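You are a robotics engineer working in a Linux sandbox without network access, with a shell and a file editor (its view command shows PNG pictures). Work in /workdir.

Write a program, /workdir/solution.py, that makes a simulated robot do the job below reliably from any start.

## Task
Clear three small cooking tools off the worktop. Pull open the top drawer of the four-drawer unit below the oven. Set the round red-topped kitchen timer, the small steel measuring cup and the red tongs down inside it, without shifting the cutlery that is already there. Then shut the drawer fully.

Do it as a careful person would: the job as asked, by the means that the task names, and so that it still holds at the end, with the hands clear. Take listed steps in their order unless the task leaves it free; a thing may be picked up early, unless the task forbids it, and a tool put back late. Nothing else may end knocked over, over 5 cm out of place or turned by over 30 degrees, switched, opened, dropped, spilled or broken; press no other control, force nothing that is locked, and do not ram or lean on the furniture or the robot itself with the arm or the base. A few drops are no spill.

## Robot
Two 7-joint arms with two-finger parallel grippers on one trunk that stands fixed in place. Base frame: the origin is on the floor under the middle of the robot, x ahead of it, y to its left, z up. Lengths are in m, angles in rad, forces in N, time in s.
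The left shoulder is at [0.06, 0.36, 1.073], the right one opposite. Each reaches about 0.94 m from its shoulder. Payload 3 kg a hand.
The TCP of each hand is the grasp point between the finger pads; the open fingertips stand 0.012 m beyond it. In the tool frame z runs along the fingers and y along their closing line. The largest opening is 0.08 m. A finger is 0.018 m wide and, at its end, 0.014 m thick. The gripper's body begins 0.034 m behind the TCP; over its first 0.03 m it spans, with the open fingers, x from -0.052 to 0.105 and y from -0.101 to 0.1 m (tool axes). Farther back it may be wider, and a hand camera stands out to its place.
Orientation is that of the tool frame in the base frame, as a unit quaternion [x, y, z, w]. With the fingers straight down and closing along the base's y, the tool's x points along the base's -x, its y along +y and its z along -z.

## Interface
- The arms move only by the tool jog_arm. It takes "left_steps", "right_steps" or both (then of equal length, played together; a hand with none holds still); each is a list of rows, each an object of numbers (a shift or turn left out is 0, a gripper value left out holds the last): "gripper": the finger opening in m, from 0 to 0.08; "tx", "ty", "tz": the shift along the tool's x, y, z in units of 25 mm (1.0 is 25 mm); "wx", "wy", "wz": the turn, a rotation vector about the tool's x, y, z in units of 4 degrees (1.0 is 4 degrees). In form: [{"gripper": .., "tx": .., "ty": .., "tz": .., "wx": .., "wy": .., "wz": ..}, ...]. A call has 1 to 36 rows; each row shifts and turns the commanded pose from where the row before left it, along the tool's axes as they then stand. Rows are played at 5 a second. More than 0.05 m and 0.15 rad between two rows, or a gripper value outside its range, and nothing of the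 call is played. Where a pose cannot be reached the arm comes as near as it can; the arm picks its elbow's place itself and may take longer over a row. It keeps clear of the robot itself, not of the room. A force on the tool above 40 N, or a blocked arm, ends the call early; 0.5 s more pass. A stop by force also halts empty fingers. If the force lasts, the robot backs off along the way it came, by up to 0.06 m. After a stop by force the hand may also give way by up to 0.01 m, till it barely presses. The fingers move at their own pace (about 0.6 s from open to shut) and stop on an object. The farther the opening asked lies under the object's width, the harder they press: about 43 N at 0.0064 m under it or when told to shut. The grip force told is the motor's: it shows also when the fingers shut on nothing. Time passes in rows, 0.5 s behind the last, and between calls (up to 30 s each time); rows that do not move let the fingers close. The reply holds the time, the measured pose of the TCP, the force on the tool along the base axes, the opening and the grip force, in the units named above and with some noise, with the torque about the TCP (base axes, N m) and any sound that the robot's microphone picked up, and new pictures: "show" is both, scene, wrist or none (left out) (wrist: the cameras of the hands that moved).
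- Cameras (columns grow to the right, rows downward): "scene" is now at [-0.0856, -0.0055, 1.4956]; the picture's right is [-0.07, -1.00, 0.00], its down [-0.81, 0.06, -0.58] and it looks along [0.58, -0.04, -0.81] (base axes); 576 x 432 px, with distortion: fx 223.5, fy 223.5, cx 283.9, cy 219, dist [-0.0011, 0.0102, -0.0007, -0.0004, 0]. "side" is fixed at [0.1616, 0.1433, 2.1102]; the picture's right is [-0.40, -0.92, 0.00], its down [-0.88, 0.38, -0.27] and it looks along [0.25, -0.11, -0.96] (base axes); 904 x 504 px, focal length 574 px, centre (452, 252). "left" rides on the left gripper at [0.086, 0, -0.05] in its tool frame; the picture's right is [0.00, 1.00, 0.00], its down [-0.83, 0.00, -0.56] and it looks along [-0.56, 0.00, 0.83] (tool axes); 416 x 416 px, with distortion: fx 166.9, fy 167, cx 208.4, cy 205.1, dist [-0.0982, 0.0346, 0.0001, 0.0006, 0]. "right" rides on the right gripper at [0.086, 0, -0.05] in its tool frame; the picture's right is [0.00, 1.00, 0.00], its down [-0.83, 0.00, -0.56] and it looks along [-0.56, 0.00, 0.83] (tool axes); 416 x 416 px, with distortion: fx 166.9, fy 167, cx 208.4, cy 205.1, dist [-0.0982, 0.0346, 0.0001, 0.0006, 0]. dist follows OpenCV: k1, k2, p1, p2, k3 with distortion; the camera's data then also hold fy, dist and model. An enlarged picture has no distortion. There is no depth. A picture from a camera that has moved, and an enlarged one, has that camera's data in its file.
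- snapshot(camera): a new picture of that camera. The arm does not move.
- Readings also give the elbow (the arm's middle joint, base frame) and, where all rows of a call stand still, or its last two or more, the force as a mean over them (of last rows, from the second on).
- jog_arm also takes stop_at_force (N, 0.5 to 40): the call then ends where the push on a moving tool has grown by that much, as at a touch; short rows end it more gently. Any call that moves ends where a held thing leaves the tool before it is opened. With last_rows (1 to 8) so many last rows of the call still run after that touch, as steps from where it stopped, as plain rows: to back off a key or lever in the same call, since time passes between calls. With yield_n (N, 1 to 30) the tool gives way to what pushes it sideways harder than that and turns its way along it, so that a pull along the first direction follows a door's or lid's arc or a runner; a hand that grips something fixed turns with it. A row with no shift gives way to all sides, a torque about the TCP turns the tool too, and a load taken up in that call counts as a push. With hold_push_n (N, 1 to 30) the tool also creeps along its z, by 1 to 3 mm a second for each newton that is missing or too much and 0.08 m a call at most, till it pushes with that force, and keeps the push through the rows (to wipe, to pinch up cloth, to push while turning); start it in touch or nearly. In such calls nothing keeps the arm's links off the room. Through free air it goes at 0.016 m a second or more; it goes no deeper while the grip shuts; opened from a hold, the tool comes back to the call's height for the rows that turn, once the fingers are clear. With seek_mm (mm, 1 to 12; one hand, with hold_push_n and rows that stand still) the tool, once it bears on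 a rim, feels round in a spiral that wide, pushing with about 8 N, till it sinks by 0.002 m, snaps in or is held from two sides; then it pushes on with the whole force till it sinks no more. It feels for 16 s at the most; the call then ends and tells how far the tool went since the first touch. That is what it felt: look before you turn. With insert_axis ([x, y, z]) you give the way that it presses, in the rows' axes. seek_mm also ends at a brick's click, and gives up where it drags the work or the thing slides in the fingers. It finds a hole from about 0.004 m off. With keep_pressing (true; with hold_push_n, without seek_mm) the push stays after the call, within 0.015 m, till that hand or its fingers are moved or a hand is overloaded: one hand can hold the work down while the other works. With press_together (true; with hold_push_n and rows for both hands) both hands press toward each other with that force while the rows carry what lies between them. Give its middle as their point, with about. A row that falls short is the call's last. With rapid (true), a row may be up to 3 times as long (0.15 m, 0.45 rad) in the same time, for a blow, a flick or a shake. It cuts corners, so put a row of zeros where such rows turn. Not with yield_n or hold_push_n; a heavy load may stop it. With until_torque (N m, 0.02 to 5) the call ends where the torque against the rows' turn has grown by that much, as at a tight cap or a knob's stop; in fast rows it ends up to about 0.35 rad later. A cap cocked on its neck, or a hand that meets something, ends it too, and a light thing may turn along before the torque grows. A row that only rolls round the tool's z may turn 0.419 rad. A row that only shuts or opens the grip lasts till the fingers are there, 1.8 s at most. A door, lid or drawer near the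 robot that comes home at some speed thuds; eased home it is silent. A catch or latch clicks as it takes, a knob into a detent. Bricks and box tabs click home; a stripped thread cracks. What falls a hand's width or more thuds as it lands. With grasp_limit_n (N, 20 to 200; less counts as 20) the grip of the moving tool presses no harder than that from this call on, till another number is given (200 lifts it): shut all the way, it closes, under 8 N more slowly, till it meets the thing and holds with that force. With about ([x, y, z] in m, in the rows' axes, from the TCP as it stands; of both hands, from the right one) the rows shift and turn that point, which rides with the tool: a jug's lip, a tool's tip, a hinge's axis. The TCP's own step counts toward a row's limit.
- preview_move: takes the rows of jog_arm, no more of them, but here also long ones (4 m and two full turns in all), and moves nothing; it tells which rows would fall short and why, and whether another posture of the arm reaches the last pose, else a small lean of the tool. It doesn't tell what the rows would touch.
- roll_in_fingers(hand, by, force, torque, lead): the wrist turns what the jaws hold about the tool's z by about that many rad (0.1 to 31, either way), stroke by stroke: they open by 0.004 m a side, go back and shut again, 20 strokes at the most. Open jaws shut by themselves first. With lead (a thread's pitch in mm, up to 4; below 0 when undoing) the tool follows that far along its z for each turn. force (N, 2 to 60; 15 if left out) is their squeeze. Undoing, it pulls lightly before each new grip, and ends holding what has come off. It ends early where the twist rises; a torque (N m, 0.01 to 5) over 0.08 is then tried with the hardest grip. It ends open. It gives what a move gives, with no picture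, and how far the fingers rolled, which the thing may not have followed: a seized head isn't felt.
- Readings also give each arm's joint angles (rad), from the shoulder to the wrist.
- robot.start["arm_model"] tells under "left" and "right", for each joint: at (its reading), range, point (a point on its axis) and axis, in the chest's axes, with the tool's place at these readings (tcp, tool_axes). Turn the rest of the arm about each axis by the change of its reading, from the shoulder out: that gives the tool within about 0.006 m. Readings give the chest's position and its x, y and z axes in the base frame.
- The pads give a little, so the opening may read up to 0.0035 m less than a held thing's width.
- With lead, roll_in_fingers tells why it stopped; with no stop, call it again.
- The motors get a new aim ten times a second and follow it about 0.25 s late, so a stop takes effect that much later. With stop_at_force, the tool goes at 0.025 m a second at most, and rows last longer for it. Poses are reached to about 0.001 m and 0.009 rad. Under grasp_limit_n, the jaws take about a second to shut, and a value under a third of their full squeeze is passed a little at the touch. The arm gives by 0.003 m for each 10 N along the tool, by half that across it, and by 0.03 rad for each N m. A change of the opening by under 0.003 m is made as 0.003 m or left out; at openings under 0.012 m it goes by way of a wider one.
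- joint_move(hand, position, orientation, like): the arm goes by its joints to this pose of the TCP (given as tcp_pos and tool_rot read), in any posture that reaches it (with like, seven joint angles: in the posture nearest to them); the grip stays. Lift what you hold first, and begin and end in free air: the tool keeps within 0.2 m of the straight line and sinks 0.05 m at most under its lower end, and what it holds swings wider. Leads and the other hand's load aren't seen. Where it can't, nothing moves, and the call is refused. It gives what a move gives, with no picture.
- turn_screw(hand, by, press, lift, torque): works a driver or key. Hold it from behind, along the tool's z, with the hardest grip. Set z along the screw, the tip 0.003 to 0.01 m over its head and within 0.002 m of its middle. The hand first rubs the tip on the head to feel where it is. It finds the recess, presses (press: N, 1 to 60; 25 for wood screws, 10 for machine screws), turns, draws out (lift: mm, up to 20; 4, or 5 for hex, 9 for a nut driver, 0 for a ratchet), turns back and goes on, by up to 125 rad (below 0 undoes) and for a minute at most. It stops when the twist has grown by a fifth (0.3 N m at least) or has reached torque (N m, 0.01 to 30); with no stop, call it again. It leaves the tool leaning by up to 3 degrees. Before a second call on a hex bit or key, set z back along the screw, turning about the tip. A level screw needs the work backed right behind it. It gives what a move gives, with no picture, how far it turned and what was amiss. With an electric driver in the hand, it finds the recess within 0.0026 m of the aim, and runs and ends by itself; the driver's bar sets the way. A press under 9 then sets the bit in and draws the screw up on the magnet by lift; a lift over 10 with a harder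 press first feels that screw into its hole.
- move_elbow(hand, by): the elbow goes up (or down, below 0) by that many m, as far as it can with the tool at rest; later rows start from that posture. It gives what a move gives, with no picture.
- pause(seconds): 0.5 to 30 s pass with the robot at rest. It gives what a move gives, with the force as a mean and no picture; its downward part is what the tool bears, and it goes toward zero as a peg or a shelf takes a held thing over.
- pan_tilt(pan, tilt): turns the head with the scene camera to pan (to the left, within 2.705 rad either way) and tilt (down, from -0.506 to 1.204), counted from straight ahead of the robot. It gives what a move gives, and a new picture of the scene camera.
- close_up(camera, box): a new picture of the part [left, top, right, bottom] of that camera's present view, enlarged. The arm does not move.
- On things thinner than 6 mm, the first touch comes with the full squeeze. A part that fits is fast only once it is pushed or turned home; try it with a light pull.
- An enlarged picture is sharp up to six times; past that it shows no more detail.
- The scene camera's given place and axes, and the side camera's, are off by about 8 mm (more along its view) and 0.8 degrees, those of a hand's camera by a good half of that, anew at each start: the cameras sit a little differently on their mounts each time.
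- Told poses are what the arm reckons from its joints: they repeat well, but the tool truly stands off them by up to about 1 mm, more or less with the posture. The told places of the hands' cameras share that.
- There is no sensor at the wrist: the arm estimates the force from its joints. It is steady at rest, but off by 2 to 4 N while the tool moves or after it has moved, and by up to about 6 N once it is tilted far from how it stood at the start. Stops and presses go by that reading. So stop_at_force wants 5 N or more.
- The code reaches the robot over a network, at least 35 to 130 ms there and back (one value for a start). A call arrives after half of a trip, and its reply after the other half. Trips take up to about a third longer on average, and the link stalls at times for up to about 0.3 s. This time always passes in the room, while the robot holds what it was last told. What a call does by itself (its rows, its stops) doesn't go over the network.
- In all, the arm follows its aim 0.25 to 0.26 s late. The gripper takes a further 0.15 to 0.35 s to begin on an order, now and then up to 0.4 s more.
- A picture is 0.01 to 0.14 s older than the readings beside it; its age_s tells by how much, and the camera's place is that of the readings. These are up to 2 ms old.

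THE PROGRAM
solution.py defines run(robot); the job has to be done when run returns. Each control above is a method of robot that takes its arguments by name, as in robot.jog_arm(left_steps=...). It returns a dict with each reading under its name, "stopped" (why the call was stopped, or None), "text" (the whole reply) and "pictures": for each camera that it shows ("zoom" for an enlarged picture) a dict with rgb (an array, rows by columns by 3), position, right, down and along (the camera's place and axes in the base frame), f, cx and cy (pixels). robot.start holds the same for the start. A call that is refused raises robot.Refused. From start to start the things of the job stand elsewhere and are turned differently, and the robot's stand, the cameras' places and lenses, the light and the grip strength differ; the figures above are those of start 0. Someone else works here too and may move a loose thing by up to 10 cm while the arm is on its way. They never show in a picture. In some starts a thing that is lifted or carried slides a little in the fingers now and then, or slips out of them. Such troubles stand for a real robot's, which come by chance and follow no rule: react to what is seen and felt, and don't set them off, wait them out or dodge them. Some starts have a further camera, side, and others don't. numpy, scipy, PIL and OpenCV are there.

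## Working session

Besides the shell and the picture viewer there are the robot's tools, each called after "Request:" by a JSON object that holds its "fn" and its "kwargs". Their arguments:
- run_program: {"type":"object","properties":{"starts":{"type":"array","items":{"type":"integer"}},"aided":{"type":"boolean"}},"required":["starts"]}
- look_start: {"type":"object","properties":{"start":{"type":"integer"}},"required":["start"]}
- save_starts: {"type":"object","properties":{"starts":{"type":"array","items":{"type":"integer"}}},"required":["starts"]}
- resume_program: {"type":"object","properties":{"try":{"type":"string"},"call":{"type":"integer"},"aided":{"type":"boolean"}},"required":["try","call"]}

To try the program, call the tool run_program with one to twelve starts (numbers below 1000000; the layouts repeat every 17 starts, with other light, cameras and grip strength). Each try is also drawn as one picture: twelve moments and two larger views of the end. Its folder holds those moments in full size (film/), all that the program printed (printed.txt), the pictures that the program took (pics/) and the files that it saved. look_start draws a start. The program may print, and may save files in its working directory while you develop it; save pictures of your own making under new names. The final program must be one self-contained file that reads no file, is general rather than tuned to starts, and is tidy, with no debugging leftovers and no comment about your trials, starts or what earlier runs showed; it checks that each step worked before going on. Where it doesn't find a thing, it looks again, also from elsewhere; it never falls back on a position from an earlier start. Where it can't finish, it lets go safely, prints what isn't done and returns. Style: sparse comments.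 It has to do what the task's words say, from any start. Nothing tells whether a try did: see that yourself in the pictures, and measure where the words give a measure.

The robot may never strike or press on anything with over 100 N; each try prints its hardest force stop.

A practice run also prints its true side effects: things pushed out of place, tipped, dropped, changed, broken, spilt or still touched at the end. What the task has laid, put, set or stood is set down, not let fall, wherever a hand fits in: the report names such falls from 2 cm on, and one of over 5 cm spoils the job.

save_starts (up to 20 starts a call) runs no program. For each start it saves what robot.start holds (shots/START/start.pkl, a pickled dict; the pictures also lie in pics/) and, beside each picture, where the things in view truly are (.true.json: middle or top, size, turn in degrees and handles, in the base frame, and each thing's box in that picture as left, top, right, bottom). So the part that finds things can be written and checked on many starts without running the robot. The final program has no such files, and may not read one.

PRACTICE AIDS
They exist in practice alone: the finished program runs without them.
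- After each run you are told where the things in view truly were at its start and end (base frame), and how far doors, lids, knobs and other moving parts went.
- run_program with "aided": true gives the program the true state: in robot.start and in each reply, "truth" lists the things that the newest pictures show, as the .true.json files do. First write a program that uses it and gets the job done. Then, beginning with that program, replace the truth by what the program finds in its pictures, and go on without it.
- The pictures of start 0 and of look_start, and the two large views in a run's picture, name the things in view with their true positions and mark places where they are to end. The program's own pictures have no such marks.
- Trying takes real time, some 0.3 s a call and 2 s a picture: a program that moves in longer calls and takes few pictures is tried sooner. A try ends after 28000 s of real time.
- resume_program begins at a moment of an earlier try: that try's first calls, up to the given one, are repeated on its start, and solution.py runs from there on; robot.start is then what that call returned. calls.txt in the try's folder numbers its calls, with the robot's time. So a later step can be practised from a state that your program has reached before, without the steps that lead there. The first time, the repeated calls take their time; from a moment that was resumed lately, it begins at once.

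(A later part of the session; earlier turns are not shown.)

```bash
cd /workdir/dev; cat parts/6_job.py; cat dbg.py; cat build.sh
```

```text
@dataclass(eq=False)
class Hold:
    """A part by which the drawer can be taken."""
    grips: np.ndarray  # tool poses at the shut drawer
    thickness: float
    approach: float
    wrists: tuple      # wrist angles to start the search for postures from


def handle():
    y, tilt, turn, lean = grid([-0.03, 0, 0.03], np.radians([-72, -77, -82, -87]), [-np.pi / 2, np.pi / 2],
                               np.radians([-45, -35, -25, -15, -5, 5]))
    return Hold(pose(0.0, y, BAR_HEIGHTS[0], 0, tilt) @ tool(0, 0, 0, turn, lean), 0.013, 0.05, (-2.0, 0.0, 2.0))


def front_panel():
    y, turn, lean = grid(spread(0.24, 0.04), [-np.pi / 2, np.pi / 2], np.radians([-12, 0]))
    return Hold(tool((FACE + PANEL_BACK) / 2, y, PANEL_TOP - 0.011, turn, lean), PANEL_BACK - FACE, 0.06, (0.0,))


class Job:
    def __init__(self, robot):
        self.rig = Rig(robot)
        self.arms = [Arm(self.rig, "left"), Arm(self.rig, "right")]
        self.things = [timer(), cup(), tongs()]
        self.pools = {thing: [] for thing in self.things}
        self.opened = 0.0
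        self.contents = None

    def furniture(self, opened):
        return np.vstack([WORKTOP, drawer_solids(opened), bar_solid(opened), SURROUNDINGS])

    def solids(self, opened=None):
        """What an arm has to keep clear of on its way."""
        opened = self.opened if opened is None else opened
        loose = [box(0.03, 0.4, 0.1, 0.9, TOP, TOP + 0.06) if thing.place is None else thing.solids(thing.place)
                 for thing in self.things if not thing.in_drawer]
        inside = box(INNER_FRONT + 0.01 - opened, 0.1, -INNER_HALF, INNER_HALF, FLOOR, FLOOR + 0.06)
        return np.vstack([self.furniture(opened), inside, *loose])

    def fold_arms(self):
        for arm in self.arms:
            arm.grip(0.08)
            arm.move(shifted(arm.at, z=max(0.0, 1.25 - arm.at[2, 3])))
            arm.swing(arm.REST)

    def park(self, arm):
        arm.travel(arm.REST, self.solids())

    def use(self, arm, joints):
        """Bring one arm to a posture, with the other out of its way."""
        for other in self.arms:
            if other is not arm:
                self.park(other)
        arm.travel(joints, self.solids())

    # Looking

    def find_kitchen(self):
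        x, y, turn = grid(spread(0.03, 0.005), spread(1.0, 0.01), np.radians(spread(2, 1)))
        for pan, tilt in ((0.1, 0.75), (0.7, 0.75), (-0.6, 0.75), (0.3, 0.55), (-0.2, 0.95)):
            whole = Picture(self.rig.call("pan_tilt", pan=pan, tilt=tilt)["pictures"]["scene"], self.rig)
            unit, _ = max((find_unit(whole, line @ pose(yaw=turn) @ pose(x, y)) for line in find_counter(whole)),
                          key=lambda found: found[1])
            close = self.rig.zoom("scene", whole, apply(unit, box_edges(0, 0, -0.35, 0.35, 0.35, 0.95)))
            unit, score = find_unit(close, unit @ nudges(0.02, 0.03, 2, 11))
            print("  kitchen", round(score, 2))
            if score > 0.4:
                self.rig.frame = unit
                return
        raise Trouble("the drawer unit was not found")

    def view(self, target, eye, leeway):
        """Bring a hand's camera near the eye point, facing the target; returns that arm."""
        draws = self.rig.random.uniform(-1, 1, (6, 20000))
        offsets = draws[:3].T * np.abs(draws[:3].T) * leeway
        poses = tool(0, 0, 0, np.pi * draws[3], 0.15 + 0.45 * draws[4], 0.4 * draws[5])
        poses[:, :3, 3] = eye + offsets - poses[:, :3, :3] @ CAMERA[:3, 3]
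        sight = target - eye - offsets
        off = np.arccos((sight * (poses[:, :3, :3] @ SIGHT)).sum(1) / np.linalg.norm(sight, axis=1) * 0.999)
        costs = 2 * off ** 2 + 5 * np.linalg.norm(offsets, axis=1) + 0.5 * (1 + poses[:, 2, 2])
        options = []
        for arm in self.arms:
            some = np.flatnonzero((off < 0.4) & (arm.spare_reach(poses) > 0.012))
            if len(some):
                ranks = np.unique((np.linspace(0, 1, 250) ** 2 * (len(some) - 1)).astype(int))
                some = some[np.argsort(costs[some])[ranks]]
                joints, slack = arm.postures(poses[some])
                cost = costs[some] + 0.08 * np.abs(joints - arm.joints).max(1) + 0.25 * (arm.side == "right")
                good = (slack > 0.15) & (arm.free(joints, self.solids()) > 0.04)
                options += [(c, arm, q) for c, q in zip(cost[good], joints[good])]
        if not options:
            raise Trouble("no hand can get a view of that place")
        _, arm, joints = min(options, key=lambda option: option[0])
        self.use(arm, joints)
        if arm.width < 0.07:
            arm.grip(0.08)
        return arm

    def calibrate(self, arm):
        shots = [self.rig.robot.start["pictures"][arm.side],
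                 self.rig.call("snapshot", camera=arm.side)["pictures"][arm.side]]
        mount, score = find_mount([Picture(shot, self.rig) for shot in shots])
        print("  mount", arm.side, round(score, 2))
        if score > 0.55:
            arm.mount = mount

    def measure_unit(self):
        """Sharpen the kitchen frame with a hand's camera: first the worktop's edge, then the handles."""
        rough, pairs = self.rig.frame, edge_pairs(np.arange(0, 0.8, 0.01), (0.001, 0.002, 0.004))
        for x in (-0.15, -0.19, -0.12):
            pictures = []
            for y in (0.6, 0.15):
                arm = self.view(np.array([EDGE, y, UNDER]), np.array([x, y, 1.15]), [0.07, 0.45, 0.05])
                pictures.append(arm.picture(box_edges(-0.1, 0.1, y - 0.2, y + 0.2, UNDER, UNDER)))
            fix, edge = refine_unit(pictures, pairs, 0.045, 0, 3)
            self.rig.frame = rough @ fix
            handles = arm.picture(box_edges(0, 0, -0.16, 0.16, 0.6, 0.85))
            fix, bars = refine_unit([handles], bar_end_pairs(), 0, 0.045, 0)
            print("  unit", round(edge, 2), round(bars, 2))
            if edge > 0.15 and bars > 0.4:
                self.rig.frame = self.rig.frame @ fix
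                return
            self.rig.frame = rough
        raise Trouble("the drawer unit could not be made out")

    def look(self, target, half, height):
        """An enlarged picture of the square round the target, from above it."""
        eye, leeway = target + [0, 0, height], [0.25, 0.3, 0.04]
        if target[2] < UNDER:
            eye[0], eye[2], leeway[0] = min(eye[0] - 0.06, -0.13), 1.1, 0.08
        return self.view(target, eye, leeway).picture(target + box_edges(-half, half, -half, half, 0, 0.05))

    def look_for(self, thing, centre, half, height):
        """The thing's pose near the centre, or None. Other things seen on the worktop are noted."""
        picture = self.look(centre, half, height)
        for other in self.things:
            if other is not thing and centre[2] > UNDER and not other.in_drawer:
                if other.place is None or other.is_gone(picture):
                    place = other.find(picture, centre, half + 0.05)
                    other.place = other.place if place is None else place
        return thing.find(picture, centre, half + 0.05)

    def sightings(self, thing):
        """Where the thing was last, and then wherever a look round shows it."""
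        if thing.place is not None:
            yield thing.place
        spots = [(0.11, 0.3, TOP), (0.11, 0.62, TOP), (0.2, 0.46, TOP), (0.12, 0.05, TOP)]
        spots += [(-0.12, y, FLOOR) for y in (0.12, -0.12) if self.contents]
        spots += [(0.12, 0.85, TOP), (0.28, 0.28, TOP), (0.02, 0.5, TOP)]
        for spot in np.array(spots):
            with contextlib.suppress(Trouble):
                place = self.look_for(thing, spot, 0.26, 0.36)
                if place is not None:
                    yield place

    def locate(self, thing):
        """Find the thing and make sure of its place from close by."""
        for place in self.sightings(thing):
            for _ in range(2):
                middle = thing.middle(place)
                place = self.look_for(thing, middle, 0.18, 0.25)
                if place is None:
                    break
                if np.linalg.norm(thing.middle(place) - middle) < 0.04:
                    thing.place = place
                    return True
        print(f"Could not see {thing.name} anywhere.")
        return False

    def survey_drawer(self):
        self.contents = Contents(self.opened)

        def look_in(x, y):
            arm = self.view(np.array([x, y, FLOOR]), np.array([min(x, -0.17), y, 1.13]), [0.06, 0.3, 0.04])
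            self.contents.add(arm.picture(box_edges(INNER_FRONT - self.opened, 0.1, y - 0.14, y + 0.14, FLOOR, FLOOR)))

        for y in (0.12, -0.12):
            look_in(min(0.31 - self.opened, -0.06), y)
        for _ in range(2):
            unseen = self.contents.unseen()
            print("  unseen", len(unseen))
            if len(unseen) > 1200:
                with contextlib.suppress(Trouble):
                    look_in(*unseen[np.linalg.norm(unseen - np.median(unseen, 0), axis=1).argmin(), :2])

    # Putting things away

    def carries(self, thing, present):
        """Ways onto the drawer's bare floor or, with no room there, onto the cutlery."""
        others = np.vstack([NOTHING, *(other.solids(other.place) for other in present if other is not thing)])
        planners = [Planner(arm, thing, self.furniture(self.opened), others, self.contents) for arm in self.arms]
        for level in (FLOOR, FLOOR + 0.011):
            self.pools[thing] = [carry for planner in planners for carry in planner.carries(level, self.pools[thing])]
            if self.pools[thing]:
                break
        return self.pools[thing]

    def plan(self, thing):
        """The next carry of this thing, chosen so that the things after it still find room."""
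        present = [other for other in self.things if other.place is not None]
        pools = [self.carries(thing, present)]
        if not pools[0]:
            return None
        stored = [other for other in present if other.in_drawer]
        pools += filter(None, [self.carries(later, stored) for later in present if later not in (thing, *stored)])
        carries, cost = best_together(pools)
        print("  plan", [len(p) for p in pools], [c.arm.side[0] + "%.2f" % c.cost for c in carries], round(cost, 2))
        return carries[0]

    def holds(self, carry):
        return abs(carry.arm.width - carry.grip["width"]) < min(0.005, 0.7 * carry.grip["width"])

    def pick(self, carry, watch):
        arm, thing = carry.arm, carry.thing
        hold = thing.place @ carry.grip["pose"]
        for back in (APPROACH, 0.04, 0.02, 0.0):
            goal = backed(hold, back)
            if back < APPROACH:
                arm.jog(goal, step=0.01, stop_at_force=8)
            if watch and thing.is_gone(arm.snapshot()):
                raise Moved(f"{thing.name} is no longer in its place")
            if back < APPROACH and distance(arm.at, goal) > 0.006:
                raise Trouble(f"the hand met something on its way to {thing.name}")
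        arm.grip(0)
        if not self.holds(carry):
            raise Trouble(f"the fingers missed {thing.name}")

    def lower(self, carry, level):
        """Let the held thing straight down till it stands, at the latest just under that level."""
        arm = carry.arm
        lowest = shifted(arm.at, z=level - 0.003 - (arm.at @ np.linalg.inv(carry.grip["pose"]))[2, 3])
        for force in (6, 8):
            if self.holds(carry) and arm.at[2, 3] - lowest[2, 3] > 0.008:
                arm.jog(lowest, step=0.003, stop_at_force=force)
        print("  down", round(arm.at[2, 3] - lowest[2, 3] - 0.003, 4), arm.width)

    def bring(self, carry):
        arm = carry.arm
        high, low = carry.high @ carry.grip["pose"], carry.low @ carry.grip["pose"]
        arm.move(high[0], step=0.012)
        arm.move(*high[1:], step=0.03, turn=0.12)
        arm.move(shifted(low[0], z=0.02), step=0.014)
        arm.move(low[0], low[-1], step=0.008, turn=0.04, stop_at_force=12)
        self.lower(carry, carry.spot[2, 3])
        if not self.holds(carry):
            raise Trouble(f"{carry.thing.name} slipped from the fingers")

    def recover(self, carry):
        """Take a thing that is still held back to where it lay, and note where it is left."""
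        arm, thing, grip = carry.arm, carry.thing, carry.grip["pose"]
        if self.holds(carry):
            way = between(np.concatenate([[thing.place], carry.high, carry.low]) @ grip, 0.02, 0.1)
            arm.jog(*way[1:max(distance(way, arm.at).argmin(), 2)][::-1])
        place = arm.at @ np.linalg.inv(grip)
        x, y, z = thing.middle(place)
        thing.place = thing.place_at(x, y, TOP if x > EDGE and z > UNDER else FLOOR, heading(place))
        self.lower(carry, thing.place[2, 3])

    def let_go(self, arm, opening):
        arm.grip(opening)
        back = backed(arm.at, 0.05)
        arm.jog(back, step=0.012, stop_at_force=15)
        arm.jog(shifted(back, z=max(1.0 - back[2, 3], 0)), step=0.012)

    def stow(self, carry, watch):
        arm, thing, grip = carry.arm, carry.thing, carry.grip
        print("  grip", thing.name, arm.side, grip["pose"][:3, 3].round(3), "rise", round(float(np.degrees(np.arcsin(grip["pose"][2, 0])))),
              "to", (carry.spot[:3, 3] + [self.opened, 0, 0]).round(3), round(np.degrees(heading(carry.spot))), "lift", round(carry.high[0, 2, 3] - TOP, 3),
              "in", round(float(distance(carry.low[0], carry.low[-1])), 3))
        grip["cost"] += 0.3  # should it fail, other grips come first
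        self.use(arm, carry.joints)
        arm.grip(grip["opening"])
        places = np.array([thing.place, *carry.high, carry.low[0], carry.low[-1], carry.spot])
        if not arm.can_go(*places @ grip["pose"], carry.away[-1]):
            raise Trouble(f"the arm can't carry {thing.name} that way")
        try:
            self.pick(carry, watch)
            try:
                self.bring(carry)
            except Trouble:
                self.recover(carry)
                raise
        except Trouble:
            self.let_go(arm, grip["opening"])
            raise
        thing.place = carry.spot
        arm.grip(grip["opening"])
        arm.move(*carry.away[-2:], step=0.014)

    def put_away(self, thing):
        """Keep at it till the thing is seen in the drawer."""
        doubted = None
        for _ in range(7):
            try:
                if not self.locate(thing) or thing.in_drawer:
                    break
                carry = self.plan(thing)
                if carry is None:
                    break
                self.stow(carry, watch=doubted is None or distance(doubted, thing.place) > 0.008)
                if not thing.is_gone(self.look(thing.middle(thing.place), 0.16, 0.3)):
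                    return
            except Trouble as trouble:
                print(f"Trying again: {trouble}.")
                doubted = thing.place if isinstance(trouble, Moved) else None
        if thing.in_drawer:
            self.survey_drawer()

    # The drawer

    def slides(self, hold, end):
        """Ways for an arm to take the drawer by the hold and slide it till it is open by end, best first."""
        backs = np.linspace(0, hold.approach, 4)
        stages = [(self.opened, b) for b in backs[::-1]] + [(d, 0.0) for d in np.linspace(self.opened, end, 7)[1:]]
        stages += [(end, b) for b in backs[1:]]
        paths = np.stack([backed(shifted(hold.grips, x=-d), b) for d, b in stages], 1)
        room = np.min([gap(apply(paths[:, i], PALM), self.solids(d)) for i, (d, _) in enumerate(stages)], 0)
        options = []
        for arm in self.arms:
            keep = np.flatnonzero((room > 0.005) & (arm.spare_reach(paths).min(1) > 0.003))
            if not len(keep):
                continue
            joints, slack = arm.postures(paths[keep, 0], hold.wrists)
            along, later = arm.follow(joints, paths[keep, 1:])
            links = np.min([arm.link_gap(along[:, i], self.solids(d)) for i, (d, _) in enumerate(stages[1:])], 0)
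            own = arm.stand_gap(paths[keep], 0.05).min(1)
            shares = np.minimum([np.minimum(slack, later) / 0.45, room[keep] / 0.014, links / 0.07, own / 0.05], 1)
            merit = shares.min(0) + 0.1 * shares.mean(0) - 0.3 * np.abs(hold.grips[keep, 1, 3])
            options += [(merit[i], arm, joints[i], hold.grips[keep[i]]) for i in np.flatnonzero(shares.min(0) > 0.15)]
        return [option[1:] for option in sorted(options, key=lambda option: -option[0])]

    def slide_with(self, hold, end, arm, joints, grip):
        self.use(arm, joints)
        start, goal = shifted(grip, x=-self.opened), shifted(grip, x=-end)
        if not arm.can_go(start, goal, backed(goal, hold.approach)):
            raise Trouble("the arm can't slide the drawer that way")
        arm.grip(hold.thickness + 0.028)
        try:
            arm.move(start, step=0.01, stop_at_force=15)
            if abs(arm.grip(0) - hold.thickness) > 0.006:
                raise Trouble("the fingers missed the drawer")
            arm.jog(shifted(grip, x=-max(end, 0.02)), step=0.015)
            home = False
            for force in (12, 16):
                if end == 0 and not home:
                    home = arm.jog(shifted(grip, x=0.012), step=0.002, stop_at_force=force)
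                    home = home and grip[0, 3] - arm.at[0, 3] < 0.006
            self.opened = 0.0 if home else max(grip[0, 3] - arm.at[0, 3], 0.001)
            print("  slid", arm.side, round(grip[0, 3] - arm.at[0, 3], 4), arm.width)
            if abs(arm.width - hold.thickness) > 0.006:
                raise Trouble("the drawer slipped from the fingers")
        finally:
            arm.grip(hold.thickness + 0.028)
            arm.move(backed(arm.at, hold.approach))

    def slide(self, hold, end):
        """Slide the drawer till it is open by end or meets something; False if no hand can."""
        for attempt in range(6):
            options = self.slides(hold, end)
            if not options:
                break
            try:
                self.slide_with(hold, end, *options[attempt ** 2 % len(options)])
                return True
            except Trouble as trouble:
                print(f"Trying again: {trouble}.")
        return False

    def widest(self):
        """How far the drawer can come out before it meets the robot's stand."""
        front = np.vstack([box_edges(*drawer_solids(0)[0, :6], 0.01), box_edges(*bar_solid(0.007)[0, :6], 0.01)])
        steps = np.arange(0, TRAVEL - 0.006, 0.002)
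        room = gap(apply(self.rig.frame @ pose(x=-steps), front), np.vstack([ROBOT_TABLE, ROBOT_COLUMNS]))
        return steps[np.minimum.accumulate(room) > 0.008].max(initial=0.0)

    def open_drawer(self):
        """The handle leaves the hand no room near the robot, so the rest of the way it takes the front panel."""
        if not self.slide(handle(), AJAR) or self.opened < AJAR - 0.02:
            raise Trouble("the drawer could not be opened")
        for end in np.arange(self.widest(), AJAR, -0.04):
            if self.slide(front_panel(), end) or self.slide(handle(), end):
                break

    def shut_drawer(self):
        if self.opened > AJAR + 0.02:
            self.slide(front_panel(), AJAR)
        if self.opened > 0:
            self.slide(handle(), 0.0)

    def do(self):
        self.fold_arms()
        self.find_kitchen()
        for arm in self.arms:
            self.calibrate(arm)
        self.measure_unit()
        for thing in self.things:
            self.locate(thing)
        try:
            self.open_drawer()
            self.survey_drawer()
            for thing in self.things * 2:
                if not thing.in_drawer:
                    self.put_away(thing)
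        finally:
            self.shut_drawer()
            for arm in self.arms:
                self.park(arm)

    def left_undone(self):
        undone = [f"{thing.name} not in the drawer" for thing in self.things if not thing.in_drawer]
        return undone + ["the drawer not shut"] * (self.opened > 0)


def run(robot):
    job = Job(robot)
    try:
        job.do()
    except Trouble as trouble:
        print(f"Stopped: {trouble}.")
    undone = job.left_undone()
    print(f"Not done: {', '.join(undone)}." if undone else "All three are in the drawer and it is shut.")
"""Runs sol.py, logging what it prints (and the truth, if aided) to log.txt; the program itself never reads the truth."""
import sys; sys.path.insert(0,'/workdir/dev')
import sol, builtins, traceback, pickle, time
from sol import *
np.set_printoptions(precision=3,suppress=True,linewidth=200)
OFF={'kitchen timer':pose(),'measuring cup':pose(-0.0435),'tongs':pose(-0.136,-0.015)}
def run(robot):
    log=open('log.txt','w'); J=[]; last={}; first={}; n=[0]
    def out(*a):
        t=J[0].rig.state['time_s'] if J else 0
        builtins.print('%5.1f #%d'%(t,n[0]),*a,file=log,flush=True)
        if a and isinstance(a[0],str) and not a[0].startswith(' '): builtins.print(*a)
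    sol.print=out
    init=Job.__init__
    TF=[None]
    def watch(truth):
        d=[t for t in truth if t['name']=='top drawer']
        if d and TF[0] is None:
            d=d[0]; a=-np.array(d['axis'][:2]); TF[0]=pose(*d['handles'][0][:2],0,np.arctan2(a[1],a[0]))@pose(d['now'])
        if d and isinstance(d,list): d=d[0]
        if TF[0] is None: return
        B=np.linalg.inv(TF[0])
        if d: last['d']=d['now']
        for t in truth:
            if t['name'] in OFF:
                c=apply(B,np.array([t['centre']]))[0]
                if c[2]<UNDER: c[0]+=last.get('d',0)
                o=last.get(t['name'])
                if o is None or np.linalg.norm(o-c)>0.004:
                    last[t['name']]=c; out('  TRUE',t['name'],c,'yaw %.0f'%(t['yaw']-np.degrees(heading(TF[0]))),'tilt',t['tilt'])
            if t['name'] in ('fork','spoon','teaspoon') and d:
                c=apply(B,np.array([t['centre']]))[0]+[last['d'],0,0]
                k=(t['name'],round((c[1]-0.21)/0.056)); o=first.setdefault(k,c)
                if np.linalg.norm(o-c)>0.003: out('  CUTLERY MOVED',k,c-o); first[k]=c
    def new(self,robot):
        init(self,robot); J.append(self); call=self.rig.call
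        def spy(name,**a):
            n[0]+=1
            r=call(name,**a)
            if r.get('stopped') and 'as much as was asked' not in r['stopped']: out('  STOP',r['stopped'][:200])
            if 'sound' in r.get('text',''): out('  SOUND',[l for l in r['text'].split('\n') if 'sound' in l])
            if r.get('truth') and r.get('pictures'): watch(r['truth'])
            return r
        self.rig.call=spy
        watch(robot.start.get('truth') or [])
    Job.__init__=new
    t=time.process_time()
    try: sol.run(robot)
    except Exception: out('CRASH',traceback.format_exc()[-700:])
    finally: Job.__init__=init
    if J and TF[0] is not None:
        E=np.linalg.inv(TF[0])@J[0].rig.frame; out('  frame error',E[:2,3]*1000,'%.2f'%np.degrees(heading(E)))
    out('  cpu %.0f'%(time.process_time()-t))
#!/bin/bash
cd /workdir/dev; cat parts/[0-9]*.py > sol.py
```

View /workdir/dev/m1.png

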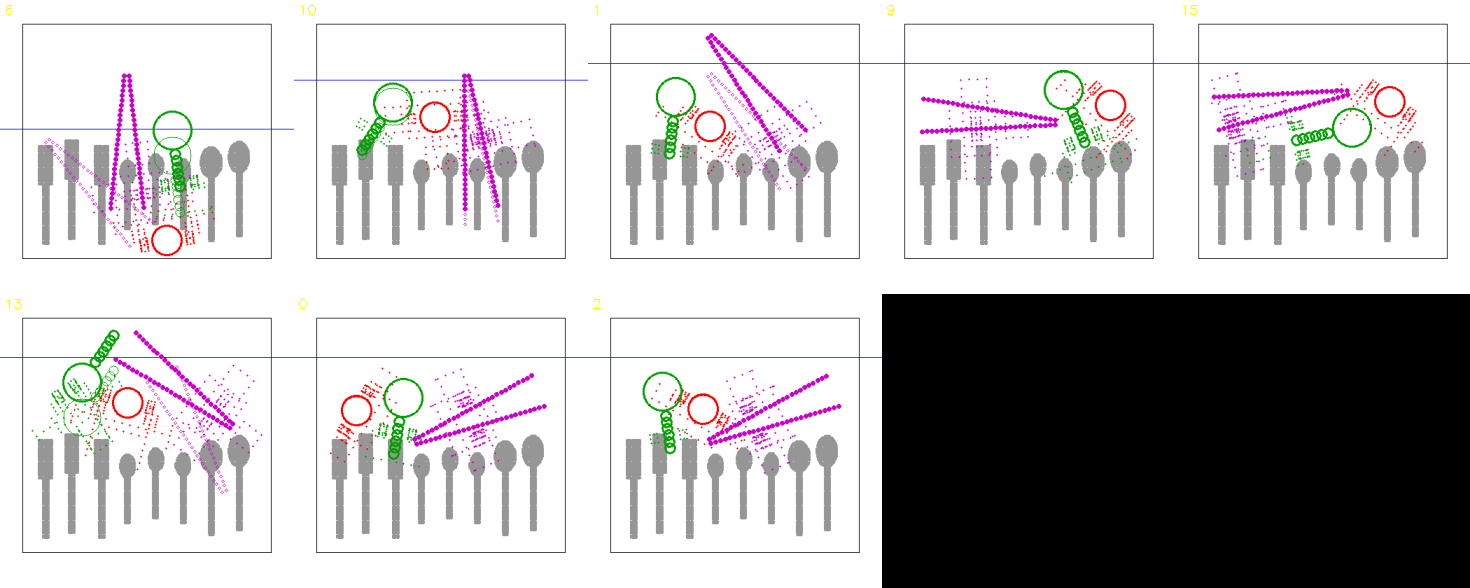

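Request:
{"fn": "run_program", "kwargs": {"starts": [6,10,1,9], "aided": true}}

```text
start 6: the program ran to its end; ended at 316 s after 173 calls; force stops 0; side effects: none; picture: runs/018_start6/film.png
truly, at the start (base frame, m): top drawer middle [0.761, 0.316, 0.779], slid to 0.0 (shut 0.0, open 0.475); kitchen timer middle [0.465, 0.474, 0.927], turned -48.0 degrees; measuring cup middle [0.247, 0.688, 0.936], turned -13.0 degrees; tongs middle [0.523, 0.53, 0.925], turned -45.0 degrees; dial middle [0.465, 0.474, 0.958], turned to 0.0 degrees (shut 0.0, open 355.0); pot holder middle [0.757, 0.142, 0.916]
truly, at the end (base frame, m): top drawer middle [0.761, 0.316, 0.779], slid to 0.0 (shut 0.0, open 0.475); kitchen timer middle [0.658, 0.236, 0.778], turned 167.0 degrees; measuring cup middle [0.778, 0.371, 0.786], turned -137.0 degrees; tongs middle [0.644, 0.313, 0.778], turned 139.0 degrees
truly, parts that move: top drawer slides from 0 (shut) to 475 (open) mm: 0 at the start, 0 to 330.6 on the way, 0 at the end; dial turns from 0 (shut) to 355 (open) degrees: 0 at the start, 0 to 0 on the way, 0 at the end; oven door turns from 0 (shut) to 88 (open) degrees: 0 at the start, 0 to 0 on the way, 0 at the end; oven mode dial turns from 0 (shut) to 120 (open) degrees: 0 at the start, 0 to 0 on the way, 0 at the end; oven timer dial turns from 0 (shut) to 270 (open) degrees: 0 at the start, 0 to 0 on the way, 0 at the end; oven temperature dial turns from 0 (shut) to 250 (open) degrees: 0 at the start, 0 to 0 on the way, 0 at the end; second drawer slides from 0 (shut) to 475 (open) mm: 0 at the start, 0 to 0 on the way, 0 at the end; third drawer slides from 0 (shut) to 475 (open) mm: 0 at the start, 0 to 0 on the way, 0 at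 the end
All three are in the drawer and it is shut.

start 10: the program ran to its end; ended at 454 s after 262 calls; force stops 0; side effects: none; picture: runs/018_start10/film.png
truly, at the start (base frame, m): top drawer middle [0.832, 0.175, 0.779], slid to 0.0 (shut 0.0, open 0.475); kitchen timer middle [0.558, 0.39, 0.927], turned 143.0 degrees; measuring cup middle [0.459, 0.514, 0.936], turned 123.0 degrees; tongs middle [0.639, 0.313, 0.925], turned 53.0 degrees; dial middle [0.558, 0.39, 0.958], turned to 0.0 degrees (shut 0.0, open 355.0); pot holder middle [0.827, 0.0, 0.916]; wooden spatula middle [0.707, 0.552, 0.916], turned 39.0 degrees; oven door middle [0.941, 0.415, 1.099], turned to 0.0 degrees (shut 0.0, open 88.0)
truly, at the end (base frame, m): top drawer middle [0.832, 0.175, 0.779], slid to 0.0 (shut 0.0, open 0.475); measuring cup middle [0.791, 0.359, 0.786], turned -85.0 degrees; tongs middle [0.953, 0.288, 0.775], turned -74.0 degrees
truly, parts that move: top drawer slides from 0 (shut) to 475 (open) mm: 0 at the start, 0 to 431.8 on the way, 0 at the end; dial turns from 0 (shut) to 355 (open) degrees: 0 at the start, 0 to 0.1 on the way, 0.1 at the end; oven door turns from 0 (shut) to 88 (open) degrees: 0 at the start, 0 to 0 on the way, 0 at the end; oven mode dial turns from 0 (shut) to 120 (open) degrees: 0 at the start, 0 to 0 on the way, 0 at the end; oven temperature dial turns from 0 (shut) to 250 (open) degrees: 0 at the start, 0 to 0 on the way, 0 at the end; oven timer dial turns from 0 (shut) to 270 (open) degrees: 0 at the start, 0 to 0 on the way, 0 at the end; oven rack slides from 0 (shut) to 160 (open) mm: 0 at the start, 0 to 0 on the way, 0 at the end; second drawer slides from 0 (shut) to 475 (open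) mm: 0 at the start, 0 to 0 on the way, 0 at the end
Trying again: the left hand was stopped: stopped in row 5 (left hand): the held thing left the tool; the commanded pose is now the measured one.
Trying again: the timer is no longer in its place.
Trying again: the right hand was stopped: stopped in row 3 (right hand): the held thing left the tool; the commanded pose is now the measured one.
Trying again: the right hand was stopped: stopped in row 1 (right hand): the held thing left the tool; the commanded pose is now the measured one.
All three are in the drawer and it is shut.

start 1: the program ran to its end; ended at 325 s after 182 calls; force stops 0; side effects: none; picture: runs/018_start1/film.png
truly, at the start (base frame, m): top drawer middle [1.044, 0.104, 0.779], slid to 0.0 (shut 0.0, open 0.475); kitchen timer middle [0.555, 0.383, 0.927], turned 74.0 degrees; measuring cup middle [0.459, 0.585, 0.936], turned 83.0 degrees; tongs middle [0.768, 0.179, 0.925], turned -115.0 degrees; dial middle [0.555, 0.383, 0.958], turned to 0.0 degrees (shut 0.0, open 355.0)
truly, at the end (base frame, m): top drawer middle [1.044, 0.104, 0.779], slid to 0.0005 (shut 0.0, open 0.475); kitchen timer middle [1.047, 0.267, 0.778], turned 74.0 degrees; measuring cup middle [0.978, 0.309, 0.786], turned -131.0 degrees; tongs middle [1.151, 0.233, 0.775], turned -72.0 degrees
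truly, parts that move: top drawer slides from 0 (shut) to 475 (open) mm: 0 at the start, 0 to 463.8 on the way, 0.5 at the end; dial turns from 0 (shut) to 355 (open) degrees: 0 at the start, 0 to 0 on the way, 0 at the end; oven door turns from 0 (shut) to 88 (open) degrees: 0 at the start, 0 to 0 on the way, 0 at the end; second drawer slides from 0 (shut) to 475 (open) mm: 0 at the start, 0 to 0 on the way, 0 at the end; third drawer slides from 0 (shut) to 475 (open) mm: 0 at the start, 0 to 0 on the way, 0 at the end; right base cupboard door turns from 0 (shut) to 108 (open) degrees: 0 at the start, 0 to 0 on the way, 0 at the end
All three are in the drawer and it is shut.

start 9: the program ran to its end; ended at 372 s after 216 calls; force stops 0; side effects: none; picture: runs/018_start9/film.png
truly, at the start (base frame, m): top drawer middle [1.044, 0.104, 0.779], slid to 0.0 (shut 0.0, open 0.475); kitchen timer middle [0.725, 0.187, 0.927], turned 82.0 degrees; measuring cup middle [0.564, 0.332, 0.936], turned -70.0 degrees; tongs middle [0.826, 0.275, 0.925], turned -39.0 degrees; dial middle [0.725, 0.187, 0.958], turned to 0.0 degrees (shut 0.0, open 355.0)
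truly, at the end (base frame, m): top drawer middle [1.044, 0.104, 0.779], slid to 0.0001 (shut 0.0, open 0.475); kitchen timer middle [1.167, 0.255, 0.778], turned 80.0 degrees; measuring cup middle [1.233, 0.166, 0.786], turned -111.0 degrees; tongs middle [1.05, 0.249, 0.775], turned 126.0 degrees
truly, parts that move: top drawer slides from 0 (shut) to 475 (open) mm: 0 at the start, 0 to 462.6 on the way, 0.1 at the end; dial turns from 0 (shut) to 355 (open) degrees: 0 at the start, 0 to 0 on the way, 0 at the end; oven door turns from 0 (shut) to 88 (open) degrees: 0 at the start, 0 to 0 on the way, 0 at the end; second drawer slides from 0 (shut) to 475 (open) mm: 0 at the start, 0 to 0 on the way, 0 at the end; third drawer slides from 0 (shut) to 475 (open) mm: 0 at the start, 0 to 0 on the way, 0 at the end
Trying again: the tongs is no longer in its place.
All three are in the drawer and it is shut.
```

```bash
cd /workdir/runs; for s in 6 10; do echo == $s; cat 018_start$s/log.txt | cut -c1-200; done
```

```text
== 6
  0.0 #0   TRUE kitchen timer [0.147 0.321 0.927] yaw -93 tilt 0
  0.0 #0   TRUE measuring cup [0.144 0.626 0.936] yaw -58 tilt 0
  0.0 #0   TRUE tongs [0.228 0.32  0.925] yaw -90 tilt 0
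  9.8 #8   kitchen 0.95
  9.8 #9   mount left 0.78
  9.8 #10   mount right 0.91
 31.6 #22   unit 0.35 0.62
 36.5 #26   find the measuring cup [-0.017  0.401  0.91 ] 0.33 1.0
 36.5 #26   find the tongs [0.212 0.454 0.91 ] 0.82 1.0
 36.5 #26   find the timer [0.145 0.32  0.91 ] 0.93 1.0
 43.0 #29   find the measuring cup [0.147 0.31  0.91 ] 0.25 1.0
 43.0 #29   shows the tongs 0.91 1.0
 43.0 #29   find the timer [0.145 0.32  0.91 ] 0.93 1.0
 46.1 #32   shows the timer 0.92 1.0
 46.1 #32   shows the tongs 0.82 1.0
 46.1 #32   find the measuring cup [-0.049  0.311  0.91 ] 0.26 0.79
 50.9 #35   shows the timer 0.0 0.0
 50.9 #35   shows the tongs 0.59 0.62
 50.9 #35   find the measuring cup [0.122 0.66  0.91 ] 0.72 1.0
 55.2 #38   shows the timer 0.0 0.0
 55.2 #38   shows the tongs 0.41 0.44
 55.2 #38   find the measuring cup [0.122 0.659 0.91 ] 0.72 1.0
 59.3 #41   shows the timer 0.94 1.0
 59.3 #41   shows the measuring cup 0.0 0.0
 59.3 #41   find the tongs [0.213 0.455 0.91 ] 0.89 1.0
 79.6 #49   slid left 0.168 0.0117
 96.7 #58   slid left 0.3316 0.018
106.1 #67   unseen 630
106.1 #67   unseen 630
111.1 #71   shows the measuring cup 0.17 0.35
111.1 #71   shows the tongs 0.91 1.0
111.1 #71   find the timer [0.146 0.318 0.91 ] 0.92 1.0
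111.1 #71   plan [60, 36, 60] ['l0.79', 'l0.21', 'l3.40'] 4.61
111.1 #71   grip the timer left [0.   0.   0.04] rise 42 to [0.117 0.014 0.76 ] -145 lift 0.035 in 0.0
138.0 #77   shows the timer 0.84 1.0
140.2 #79   shows the timer 0.85 1.0
141.8 #81   shows the timer 0.83 0.92
143.3 #83   shows the timer 0.64 0.61
160.4 #89   down 0.0008 0.0612
167.9 #93   TRUE kitchen timer [0.116 0.016 0.778] yaw 122 tilt 0
167.9 #94   shows the timer 0.96 1.0
176.0 #99   shows the tongs 0.22 0.23
176.0 #99   find the measuring cup [0.12  0.661 0.91 ] 0.72 1.0
176.0 #99   plan [60, 60] ['l0.24', 'l3.37'] 3.72
176.0 #99   grip the measuring cup left [0.11 0.   0.05] rise 15 to [0.337 0.025 0.76 ] 178 lift 0.035 in 0.056
189.2 #104   shows the measuring cup 0.55 0.86
191.4 #106   shows the measuring cup 0.5 0.76
192.9 #108   shows the measuring cup 0.42 0.68
194.5 #110   shows the measuring cup 0.32 0.59
213.3 #116   down 0.0002 0.0192
223.2 #122   TRUE measuring cup [0.295 0.027 0.786] yaw -182 tilt 0
223.2 #122   CUTLERY MOVED ('teaspoon', -4) [0.    0.006 0.   ]
223.2 #123   shows the measuring cup 0.37 0.8
228.1 #127   find the tongs [0.213 0.455 0.91 ] 0.91 1.0
228.1 #127   plan [31] ['l3.50'] 3.5
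228.1 #127   grip the tongs left [ 0.237 -0.031  0.027] rise 15 to [ 0.185 -0.057  0.771] 93 lift 0.035 in 0.0
245.2 #132   shows the tongs 0.22 0.22
247.4 #134   shows the tongs 0.18 0.18
248.9 #136   shows the tongs 0.09 0.09
250.5 #138   shows the tongs 0.03 0.01
266.8 #144   down -0.0023 0.0045
275.1 #149   TRUE tongs [0.16  0.081 0.778] yaw 94 tilt 5
275.1 #150   shows the tongs 0.91 1.0
286.4 #156   slid left 0.1716 0.018
307.5 #168   slid left 0.0011 0.0117
316.2 #173 All three are in the drawer and it is shut.
316.2 #173   frame error [-0.33   1.677] 0.06
316.2 #173   cpu 81
== 10
  0.0 #0   TRUE kitchen timer [0.203 0.346 0.927] yaw 98 tilt 0
  0.0 #0   TRUE measuring cup [0.221 0.503 0.936] yaw 78 tilt 0
  0.0 #0   TRUE tongs [0.206 0.234 0.925] yaw 8 tilt 0
  8.7 #8   kitchen 0.88
  8.7 #9   mount left 0.86
  8.7 #10   mount right 0.94
 25.1 #19   unit 0.31 0.66
 29.2 #23   find the measuring cup [0.211 0.465 0.91 ] 0.7 1.0
 29.2 #23   find the tongs [0.076 0.204 0.91 ] 0.54 1.0
 29.2 #23   find the timer [0.2   0.348 0.91 ] 0.98 1.0
 35.8 #26   shows the measuring cup 0.65 1.0
 35.8 #26   find the tongs [0.074 0.204 0.91 ] 0.94 0.96
 35.8 #26   find the timer [0.202 0.348 0.91 ] 0.93 1.0
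 39.2 #29   shows the timer 0.97 1.0
 39.2 #29   shows the tongs 0.4 0.5
 39.2 #29   find the measuring cup [0.211 0.466 0.91 ] 0.67 1.0
 43.5 #32   shows the timer 0.82 0.84
 43.5 #32   shows the measuring cup 0.0 0.0
 43.5 #32   find the tongs [0.07  0.204 0.91 ] 0.7 1.0
 61.0 #40   slid left 0.1674 0.0118
 80.2 #50   slid left 0.433 0.018
 91.4 #61   unseen 522
 91.4 #61   unseen 522
 95.9 #65   shows the measuring cup 0.69 1.0
 95.9 #65   shows the tongs 0.95 1.0
 95.9 #65   find the timer [0.202 0.348 0.91 ] 0.93 1.0
 95.9 #65   plan [120, 60, 68] ['l0.15', 'l0.09', 'l0.78'] 1.02
 95.9 #65   grip the timer left [0.    0.    0.032] rise 0 to [0.358 0.044 0.76 ] 112 lift 0.055 in 0.0
119.3 #71   shows the timer 0.9 1.0
121.5 #73   shows the timer 0.84 0.99
122.9 #75   shows the timer 0.55 0.57
124.4 #77   shows the timer 0.07 0.0
127.7 #79   STOP stopped in row 5 (left hand): the held thing left the tool; the commanded pose is now the measured one
127.7 #79   down 0.0555 0.0177
132.9 #82 Trying again: the left hand was stopped: stopped in row 5 (left hand): the held thing left the tool; the commanded pose is now the measured one.
134.6 #85   shows the measuring cup 0.2 0.38
134.6 #85   shows the tongs 0.92 1.0
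134.6 #85   find the timer [0.203 0.352 0.91 ] 0.93 1.0
134.6 #85   plan [120, 60, 105] ['l0.25', 'l0.04', 'l0.78'] 1.07
134.6 #85   grip the timer left [0.    0.    0.042] rise 54 to [0.38  0.011 0.76 ] 0 lift 0.055 in 0.0
153.9 #90   TRUE kitchen timer [0.145 0.391 0.927] yaw 102 tilt 0
153.9 #90   shows the timer 0.0 1.0
158.3 #93 Trying again: the timer is no longer in its place.
160.5 #96   shows the measuring cup 0.28 0.49
160.5 #96   shows the tongs 0.92 1.0
160.5 #96   find the timer [0.146 0.397 0.91 ] 0.9 1.0
162.4 #99   shows the measuring cup 0.37 0.57
162.4 #99   shows the tongs 0.85 0.92
162.4 #99   find the timer [0.145 0.397 0.91 ] 0.93 1.0
162.4 #99   plan [120, 60, 120] ['l0.57', 'l0.08', 'r0.28'] 0.93
162.4 #99   grip the timer left [0.   0.   0.04] rise 42 to [0.121 0.013 0.76 ] 104 lift 0.055 in 0.0
181.4 #103   shows the timer 0.93 1.0
183.6 #105   shows the timer 0.93 1.0
185.0 #107   shows the timer 0.86 0.94
186.5 #109   shows the timer 0.73 0.76
204.3 #116   down 0.0003 0.0614
211.2 #120   TRUE kitchen timer [0.119 0.01  0.778] yaw -154 tilt 0
211.2 #121   shows the timer 0.98 1.0
217.0 #125   shows the tongs 0.72 0.77
217.0 #125   find the measuring cup [0.21  0.466 0.91 ] 0.67 1.0
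217.0 #125   plan [60, 120] ['l0.11', 'r0.19'] 0.32
217.0 #125   grip the measuring cup left [0.072 0.    0.05 ] rise 0 to [0.373 0.193 0.76 ] -130 lift 0.055 in 0.0
234.1 #130   shows the measuring cup 0.69 1.0
236.2 #132   shows the measuring cup 0.67 1.0
237.7 #134   shows the measuring cup 0.65 0.93
239.2 #136   shows the measuring cup 0.47 0.66
259.0 #143   down -0.0012 0.0177
269.1 #150   TRUE measuring cup [0.345 0.158 0.786] yaw -130 tilt 0
269.1 #151   shows the measuring cup 0.4 1.0
271.6 #154   find the tongs [0.071 0.203 0.91 ] 0.62 1.0
271.6 #154   plan [103] ['r0.23'] 0.23
271.6 #154   grip the tongs right [0.04  0.    0.018] rise 15 to [0.312 0.061 0.76 ] -63 lift 0.035 in 0.048
290.3 #163   shows the tongs 0.76 0.78
292.5 #165   shows the tongs 0.71 0.76
294.0 #167   shows the tongs 0.65 0.73
295.5 #169   shows the tongs 0.44 0.46
298.2 #171   STOP stopped in row 3 (right hand): the held thing left the tool; the commanded pose is now the measured one
298.2 #171   down 0.0342 0.0
302.7 #174 Trying again: the right hand was stopped: stopped in row 3 (right hand): the held thing left the tool; the commanded pose is now the measured one.
314.6 #182   find the tongs [0.068 0.202 0.91 ] 0.71 1.0
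314.6 #182   plan [120] ['r0.32'] 0.32
314.6 #182   grip the tongs right [0.04  0.    0.018] rise 0 to [0.304 0.063 0.76 ] -59 lift 0.035 in 0.054
333.7 #191   shows the tongs 0.67 0.75
335.9 #193   shows the tongs 0.61 0.69
337.3 #195   shows the tongs 0.52 0.56
338.9 #197   shows the tongs 0.31 0.31
342.2 #200   STOP stopped in row 1 (right hand): the held thing left the tool; the commanded pose is now the measured one
342.2 #200   down 0.0348 0.0
346.9 #203 Trying again: the right hand was stopped: stopped in row 1 (right hand): the held thing left the tool; the commanded pose is now the measured one.
359.2 #210   TRUE tongs [0.201 0.231 0.925] yaw 8 tilt 0
359.2 #211   find the tongs [0.071 0.203 0.91 ] 0.74 1.0
359.2 #211   plan [120] ['l0.42'] 0.42
359.2 #211   grip the tongs left [ 0.237 -0.031  0.027] rise 0 to [0.466 0.121 0.76 ] -119 lift 0.035 in 0.057
372.3 #216   shows the tongs 0.5 0.52
375.2 #218   shows the tongs 0.45 0.46
376.7 #220   shows the tongs 0.34 0.34
378.2 #222   shows the tongs 0.19 0.2
397.0 #229   down 0.0012 0.0047
407.4 #235   TRUE tongs [ 0.41  -0.006  0.775] yaw -119 tilt 0
407.4 #236   shows the tongs 0.97 1.0
422.6 #244   slid left 0.1703 0.018
443.3 #256   slid left 0.0012 0.0118
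454.0 #262 All three are in the drawer and it is shut.
454.0 #262   frame error [-1.584 -3.911] -0.31
454.0 #262   cpu 122
```

```bash
cd /workdir/runs; for s in 1 9; do echo == $s; cat 018_start$s/log.txt | grep -v " find " | cut -c1-200; done
```

```text
== 1
  0.0 #0   TRUE kitchen timer [0.096 0.543 0.927] yaw 29 tilt 0
  0.0 #0   TRUE measuring cup [0.171 0.754 0.936] yaw 38 tilt 0
  0.0 #0   TRUE tongs [0.103 0.248 0.925] yaw -160 tilt 0
  7.7 #8   kitchen 0.93
  7.7 #9   mount left 0.79
  7.7 #10   mount right 0.92
 23.2 #19   unit 0.38 0.73
 33.0 #25   shows the tongs 0.49 0.54
 36.6 #28   shows the timer 0.65 0.52
 36.6 #28   shows the tongs 0.0 0.0
 42.6 #32   shows the timer 0.0 0.0
 42.6 #32   shows the measuring cup 0.0 0.0
 66.1 #42   slid right 0.1698 0.0117
 88.0 #53   slid right 0.4664 0.0179
110.4 #69   unseen 630
110.4 #69   unseen 630
117.9 #74   shows the measuring cup 0.35 0.5
117.9 #74   shows the tongs 0.56 0.6
117.9 #74   plan [120, 60, 111] ['l0.06', 'l0.43', 'r0.30'] 0.85
117.9 #74   grip the timer left [0.    0.    0.035] rise 15 to [0.363 0.115 0.76 ] 0 lift 0.055 in 0.003
146.8 #80   shows the timer 0.92 1.0
149.1 #82   shows the timer 0.88 1.0
150.6 #84   shows the timer 0.73 1.0
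152.1 #86   shows the timer 0.82 0.73
169.2 #92   down 0.0007 0.0614
177.3 #97   TRUE kitchen timer [0.363 0.112 0.778] yaw 29 tilt 0
177.3 #98   shows the timer 0.98 1.0
181.9 #102   shows the tongs 0.0 0.0
181.9 #102   plan [10, 64] ['l0.46', 'r0.29'] 0.75
181.9 #102   grip the measuring cup left [0.072 0.    0.05 ] rise 0 to [0.384 0.198 0.76 ] -176 lift 0.055 in 0.0
193.2 #106   shows the measuring cup 0.4 0.77
195.3 #108   shows the measuring cup 0.19 0.44
196.8 #110   shows the measuring cup 0.21 0.42
198.2 #112   shows the measuring cup 0.18 0.23
218.0 #119   down 0.0001 0.0177
225.3 #124   TRUE measuring cup [0.343 0.192 0.786] yaw -176 tilt 0
225.3 #125   shows the measuring cup 0.4 1.0
228.1 #128   plan [66] ['r0.29'] 0.29
228.1 #128   grip the tongs right [ 0.237 -0.031  0.027] rise 0 to [0.46  0.141 0.76 ] -117 lift 0.035 in 0.017
245.8 #135   shows the tongs 0.33 0.4
248.0 #137   shows the tongs 0.18 0.24
249.7 #139   shows the tongs 0.08 0.15
251.2 #141   shows the tongs 0.05 0.08
265.7 #147   down -0.001 0.0046
273.5 #152   TRUE tongs [0.412 0.016 0.775] yaw -117 tilt 0
273.5 #153   shows the tongs 0.96 1.0
289.2 #161   slid right 0.1714 0.0179
312.6 #175   slid right 0.0037 0.0117
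325.1 #182 All three are in the drawer and it is shut.
325.1 #182   frame error [ 1.613 -2.155] 0.14
325.1 #182   cpu 72
== 9
  0.0 #0   TRUE kitchen timer [0.078 0.284 0.927] yaw 37 tilt 0
  0.0 #0   TRUE measuring cup [0.066 0.501 0.936] yaw -115 tilt 0
  0.0 #0   TRUE tongs [0.211 0.275 0.925] yaw -84 tilt 0
  9.1 #8   kitchen 0.9
  9.1 #9   mount left 0.9
  9.1 #10   mount right 0.93
 24.8 #19   unit 0.38 0.74
 33.9 #25   shows the measuring cup 0.41 0.73
 33.9 #25   shows the tongs 0.94 1.0
 38.7 #29   shows the timer 0.44 0.32
 38.7 #29   shows the tongs 0.74 0.78
 44.6 #33   shows the timer 0.92 1.0
 44.6 #33   shows the measuring cup 0.42 0.74
 69.8 #44   slid right 0.167 0.0116
 94.4 #56   slid right 0.4661 0.018
115.4 #72   unseen 729
115.4 #72   unseen 729
123.9 #78   shows the measuring cup 0.26 0.57
123.9 #78   shows the tongs 0.97 1.0
123.9 #78   plan [120, 120, 16] ['r0.27', 'r0.15', 'l0.20'] 0.78
123.9 #78   grip the timer right [0.   0.   0.04] rise -42 to [0.439 0.02  0.76 ] -1 lift 0.035 in 0.016
147.7 #85   shows the timer 0.0 0.0
150.0 #87   shows the timer 0.0 0.0
151.6 #89   shows the timer 0.0 0.0
153.2 #91   shows the timer 0.0 0.0
168.4 #98   down 0.0004 0.0616
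184.7 #107   TRUE kitchen timer [0.439 0.02  0.778] yaw 35 tilt 0
184.7 #108   shows the timer 0.97 1.0
189.3 #112   shows the tongs 0.67 0.7
189.3 #112   plan [120, 24] ['r0.15', 'l0.35'] 0.5
189.3 #112   grip the measuring cup right [0.11 0.   0.05] rise 30 to [ 0.461 -0.073  0.76 ] -156 lift 0.035 in 0.045
208.7 #119   shows the measuring cup 0.62 1.0
211.0 #121   shows the measuring cup 0.64 1.0
212.6 #123   shows the measuring cup 0.66 1.0
214.1 #125   shows the measuring cup 0.66 1.0
232.4 #132   down -0.0009 0.0196
240.1 #137   TRUE measuring cup [ 0.422 -0.09   0.786] yaw -156 tilt 0
240.1 #138   shows the measuring cup 0.33 0.99
248.9 #144   plan [23] ['l0.36'] 0.36
248.9 #144   grip the tongs left [ 0.125 -0.019  0.02 ] rise 0 to [0.371 0.227 0.76 ] -93 lift 0.035 in 0.0
256.1 #148   TRUE tongs [0.143 0.266 0.925] yaw -62 tilt 0
256.1 #148   shows the tongs 0.0 0.86
260.6 #151 Trying again: the tongs is no longer in its place.
269.1 #159   plan [8] ['l0.35'] 0.35
269.1 #159   grip the tongs left [0.155 0.022 0.02 ] rise 0 to [ 0.35  -0.035  0.76 ] 82 lift 0.035 in 0.0
278.8 #165   shows the tongs 0.77 0.8
281.0 #167   shows the tongs 0.67 0.69
282.6 #169   shows the tongs 0.57 0.58
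284.2 #171   shows the tongs 0.49 0.49
303.8 #178   down -0.0001 0.0036
312.3 #183   TRUE tongs [0.352 0.098 0.775] yaw 81 tilt 0
312.3 #184   shows the tongs 0.97 1.0
334.8 #195   slid right 0.1721 0.018
359.0 #209   slid right 0.0046 0.0118
371.6 #216 All three are in the drawer and it is shut.
371.6 #216   frame error [ 1.938 -0.353] 0.26
371.6 #216   cpu 67
```

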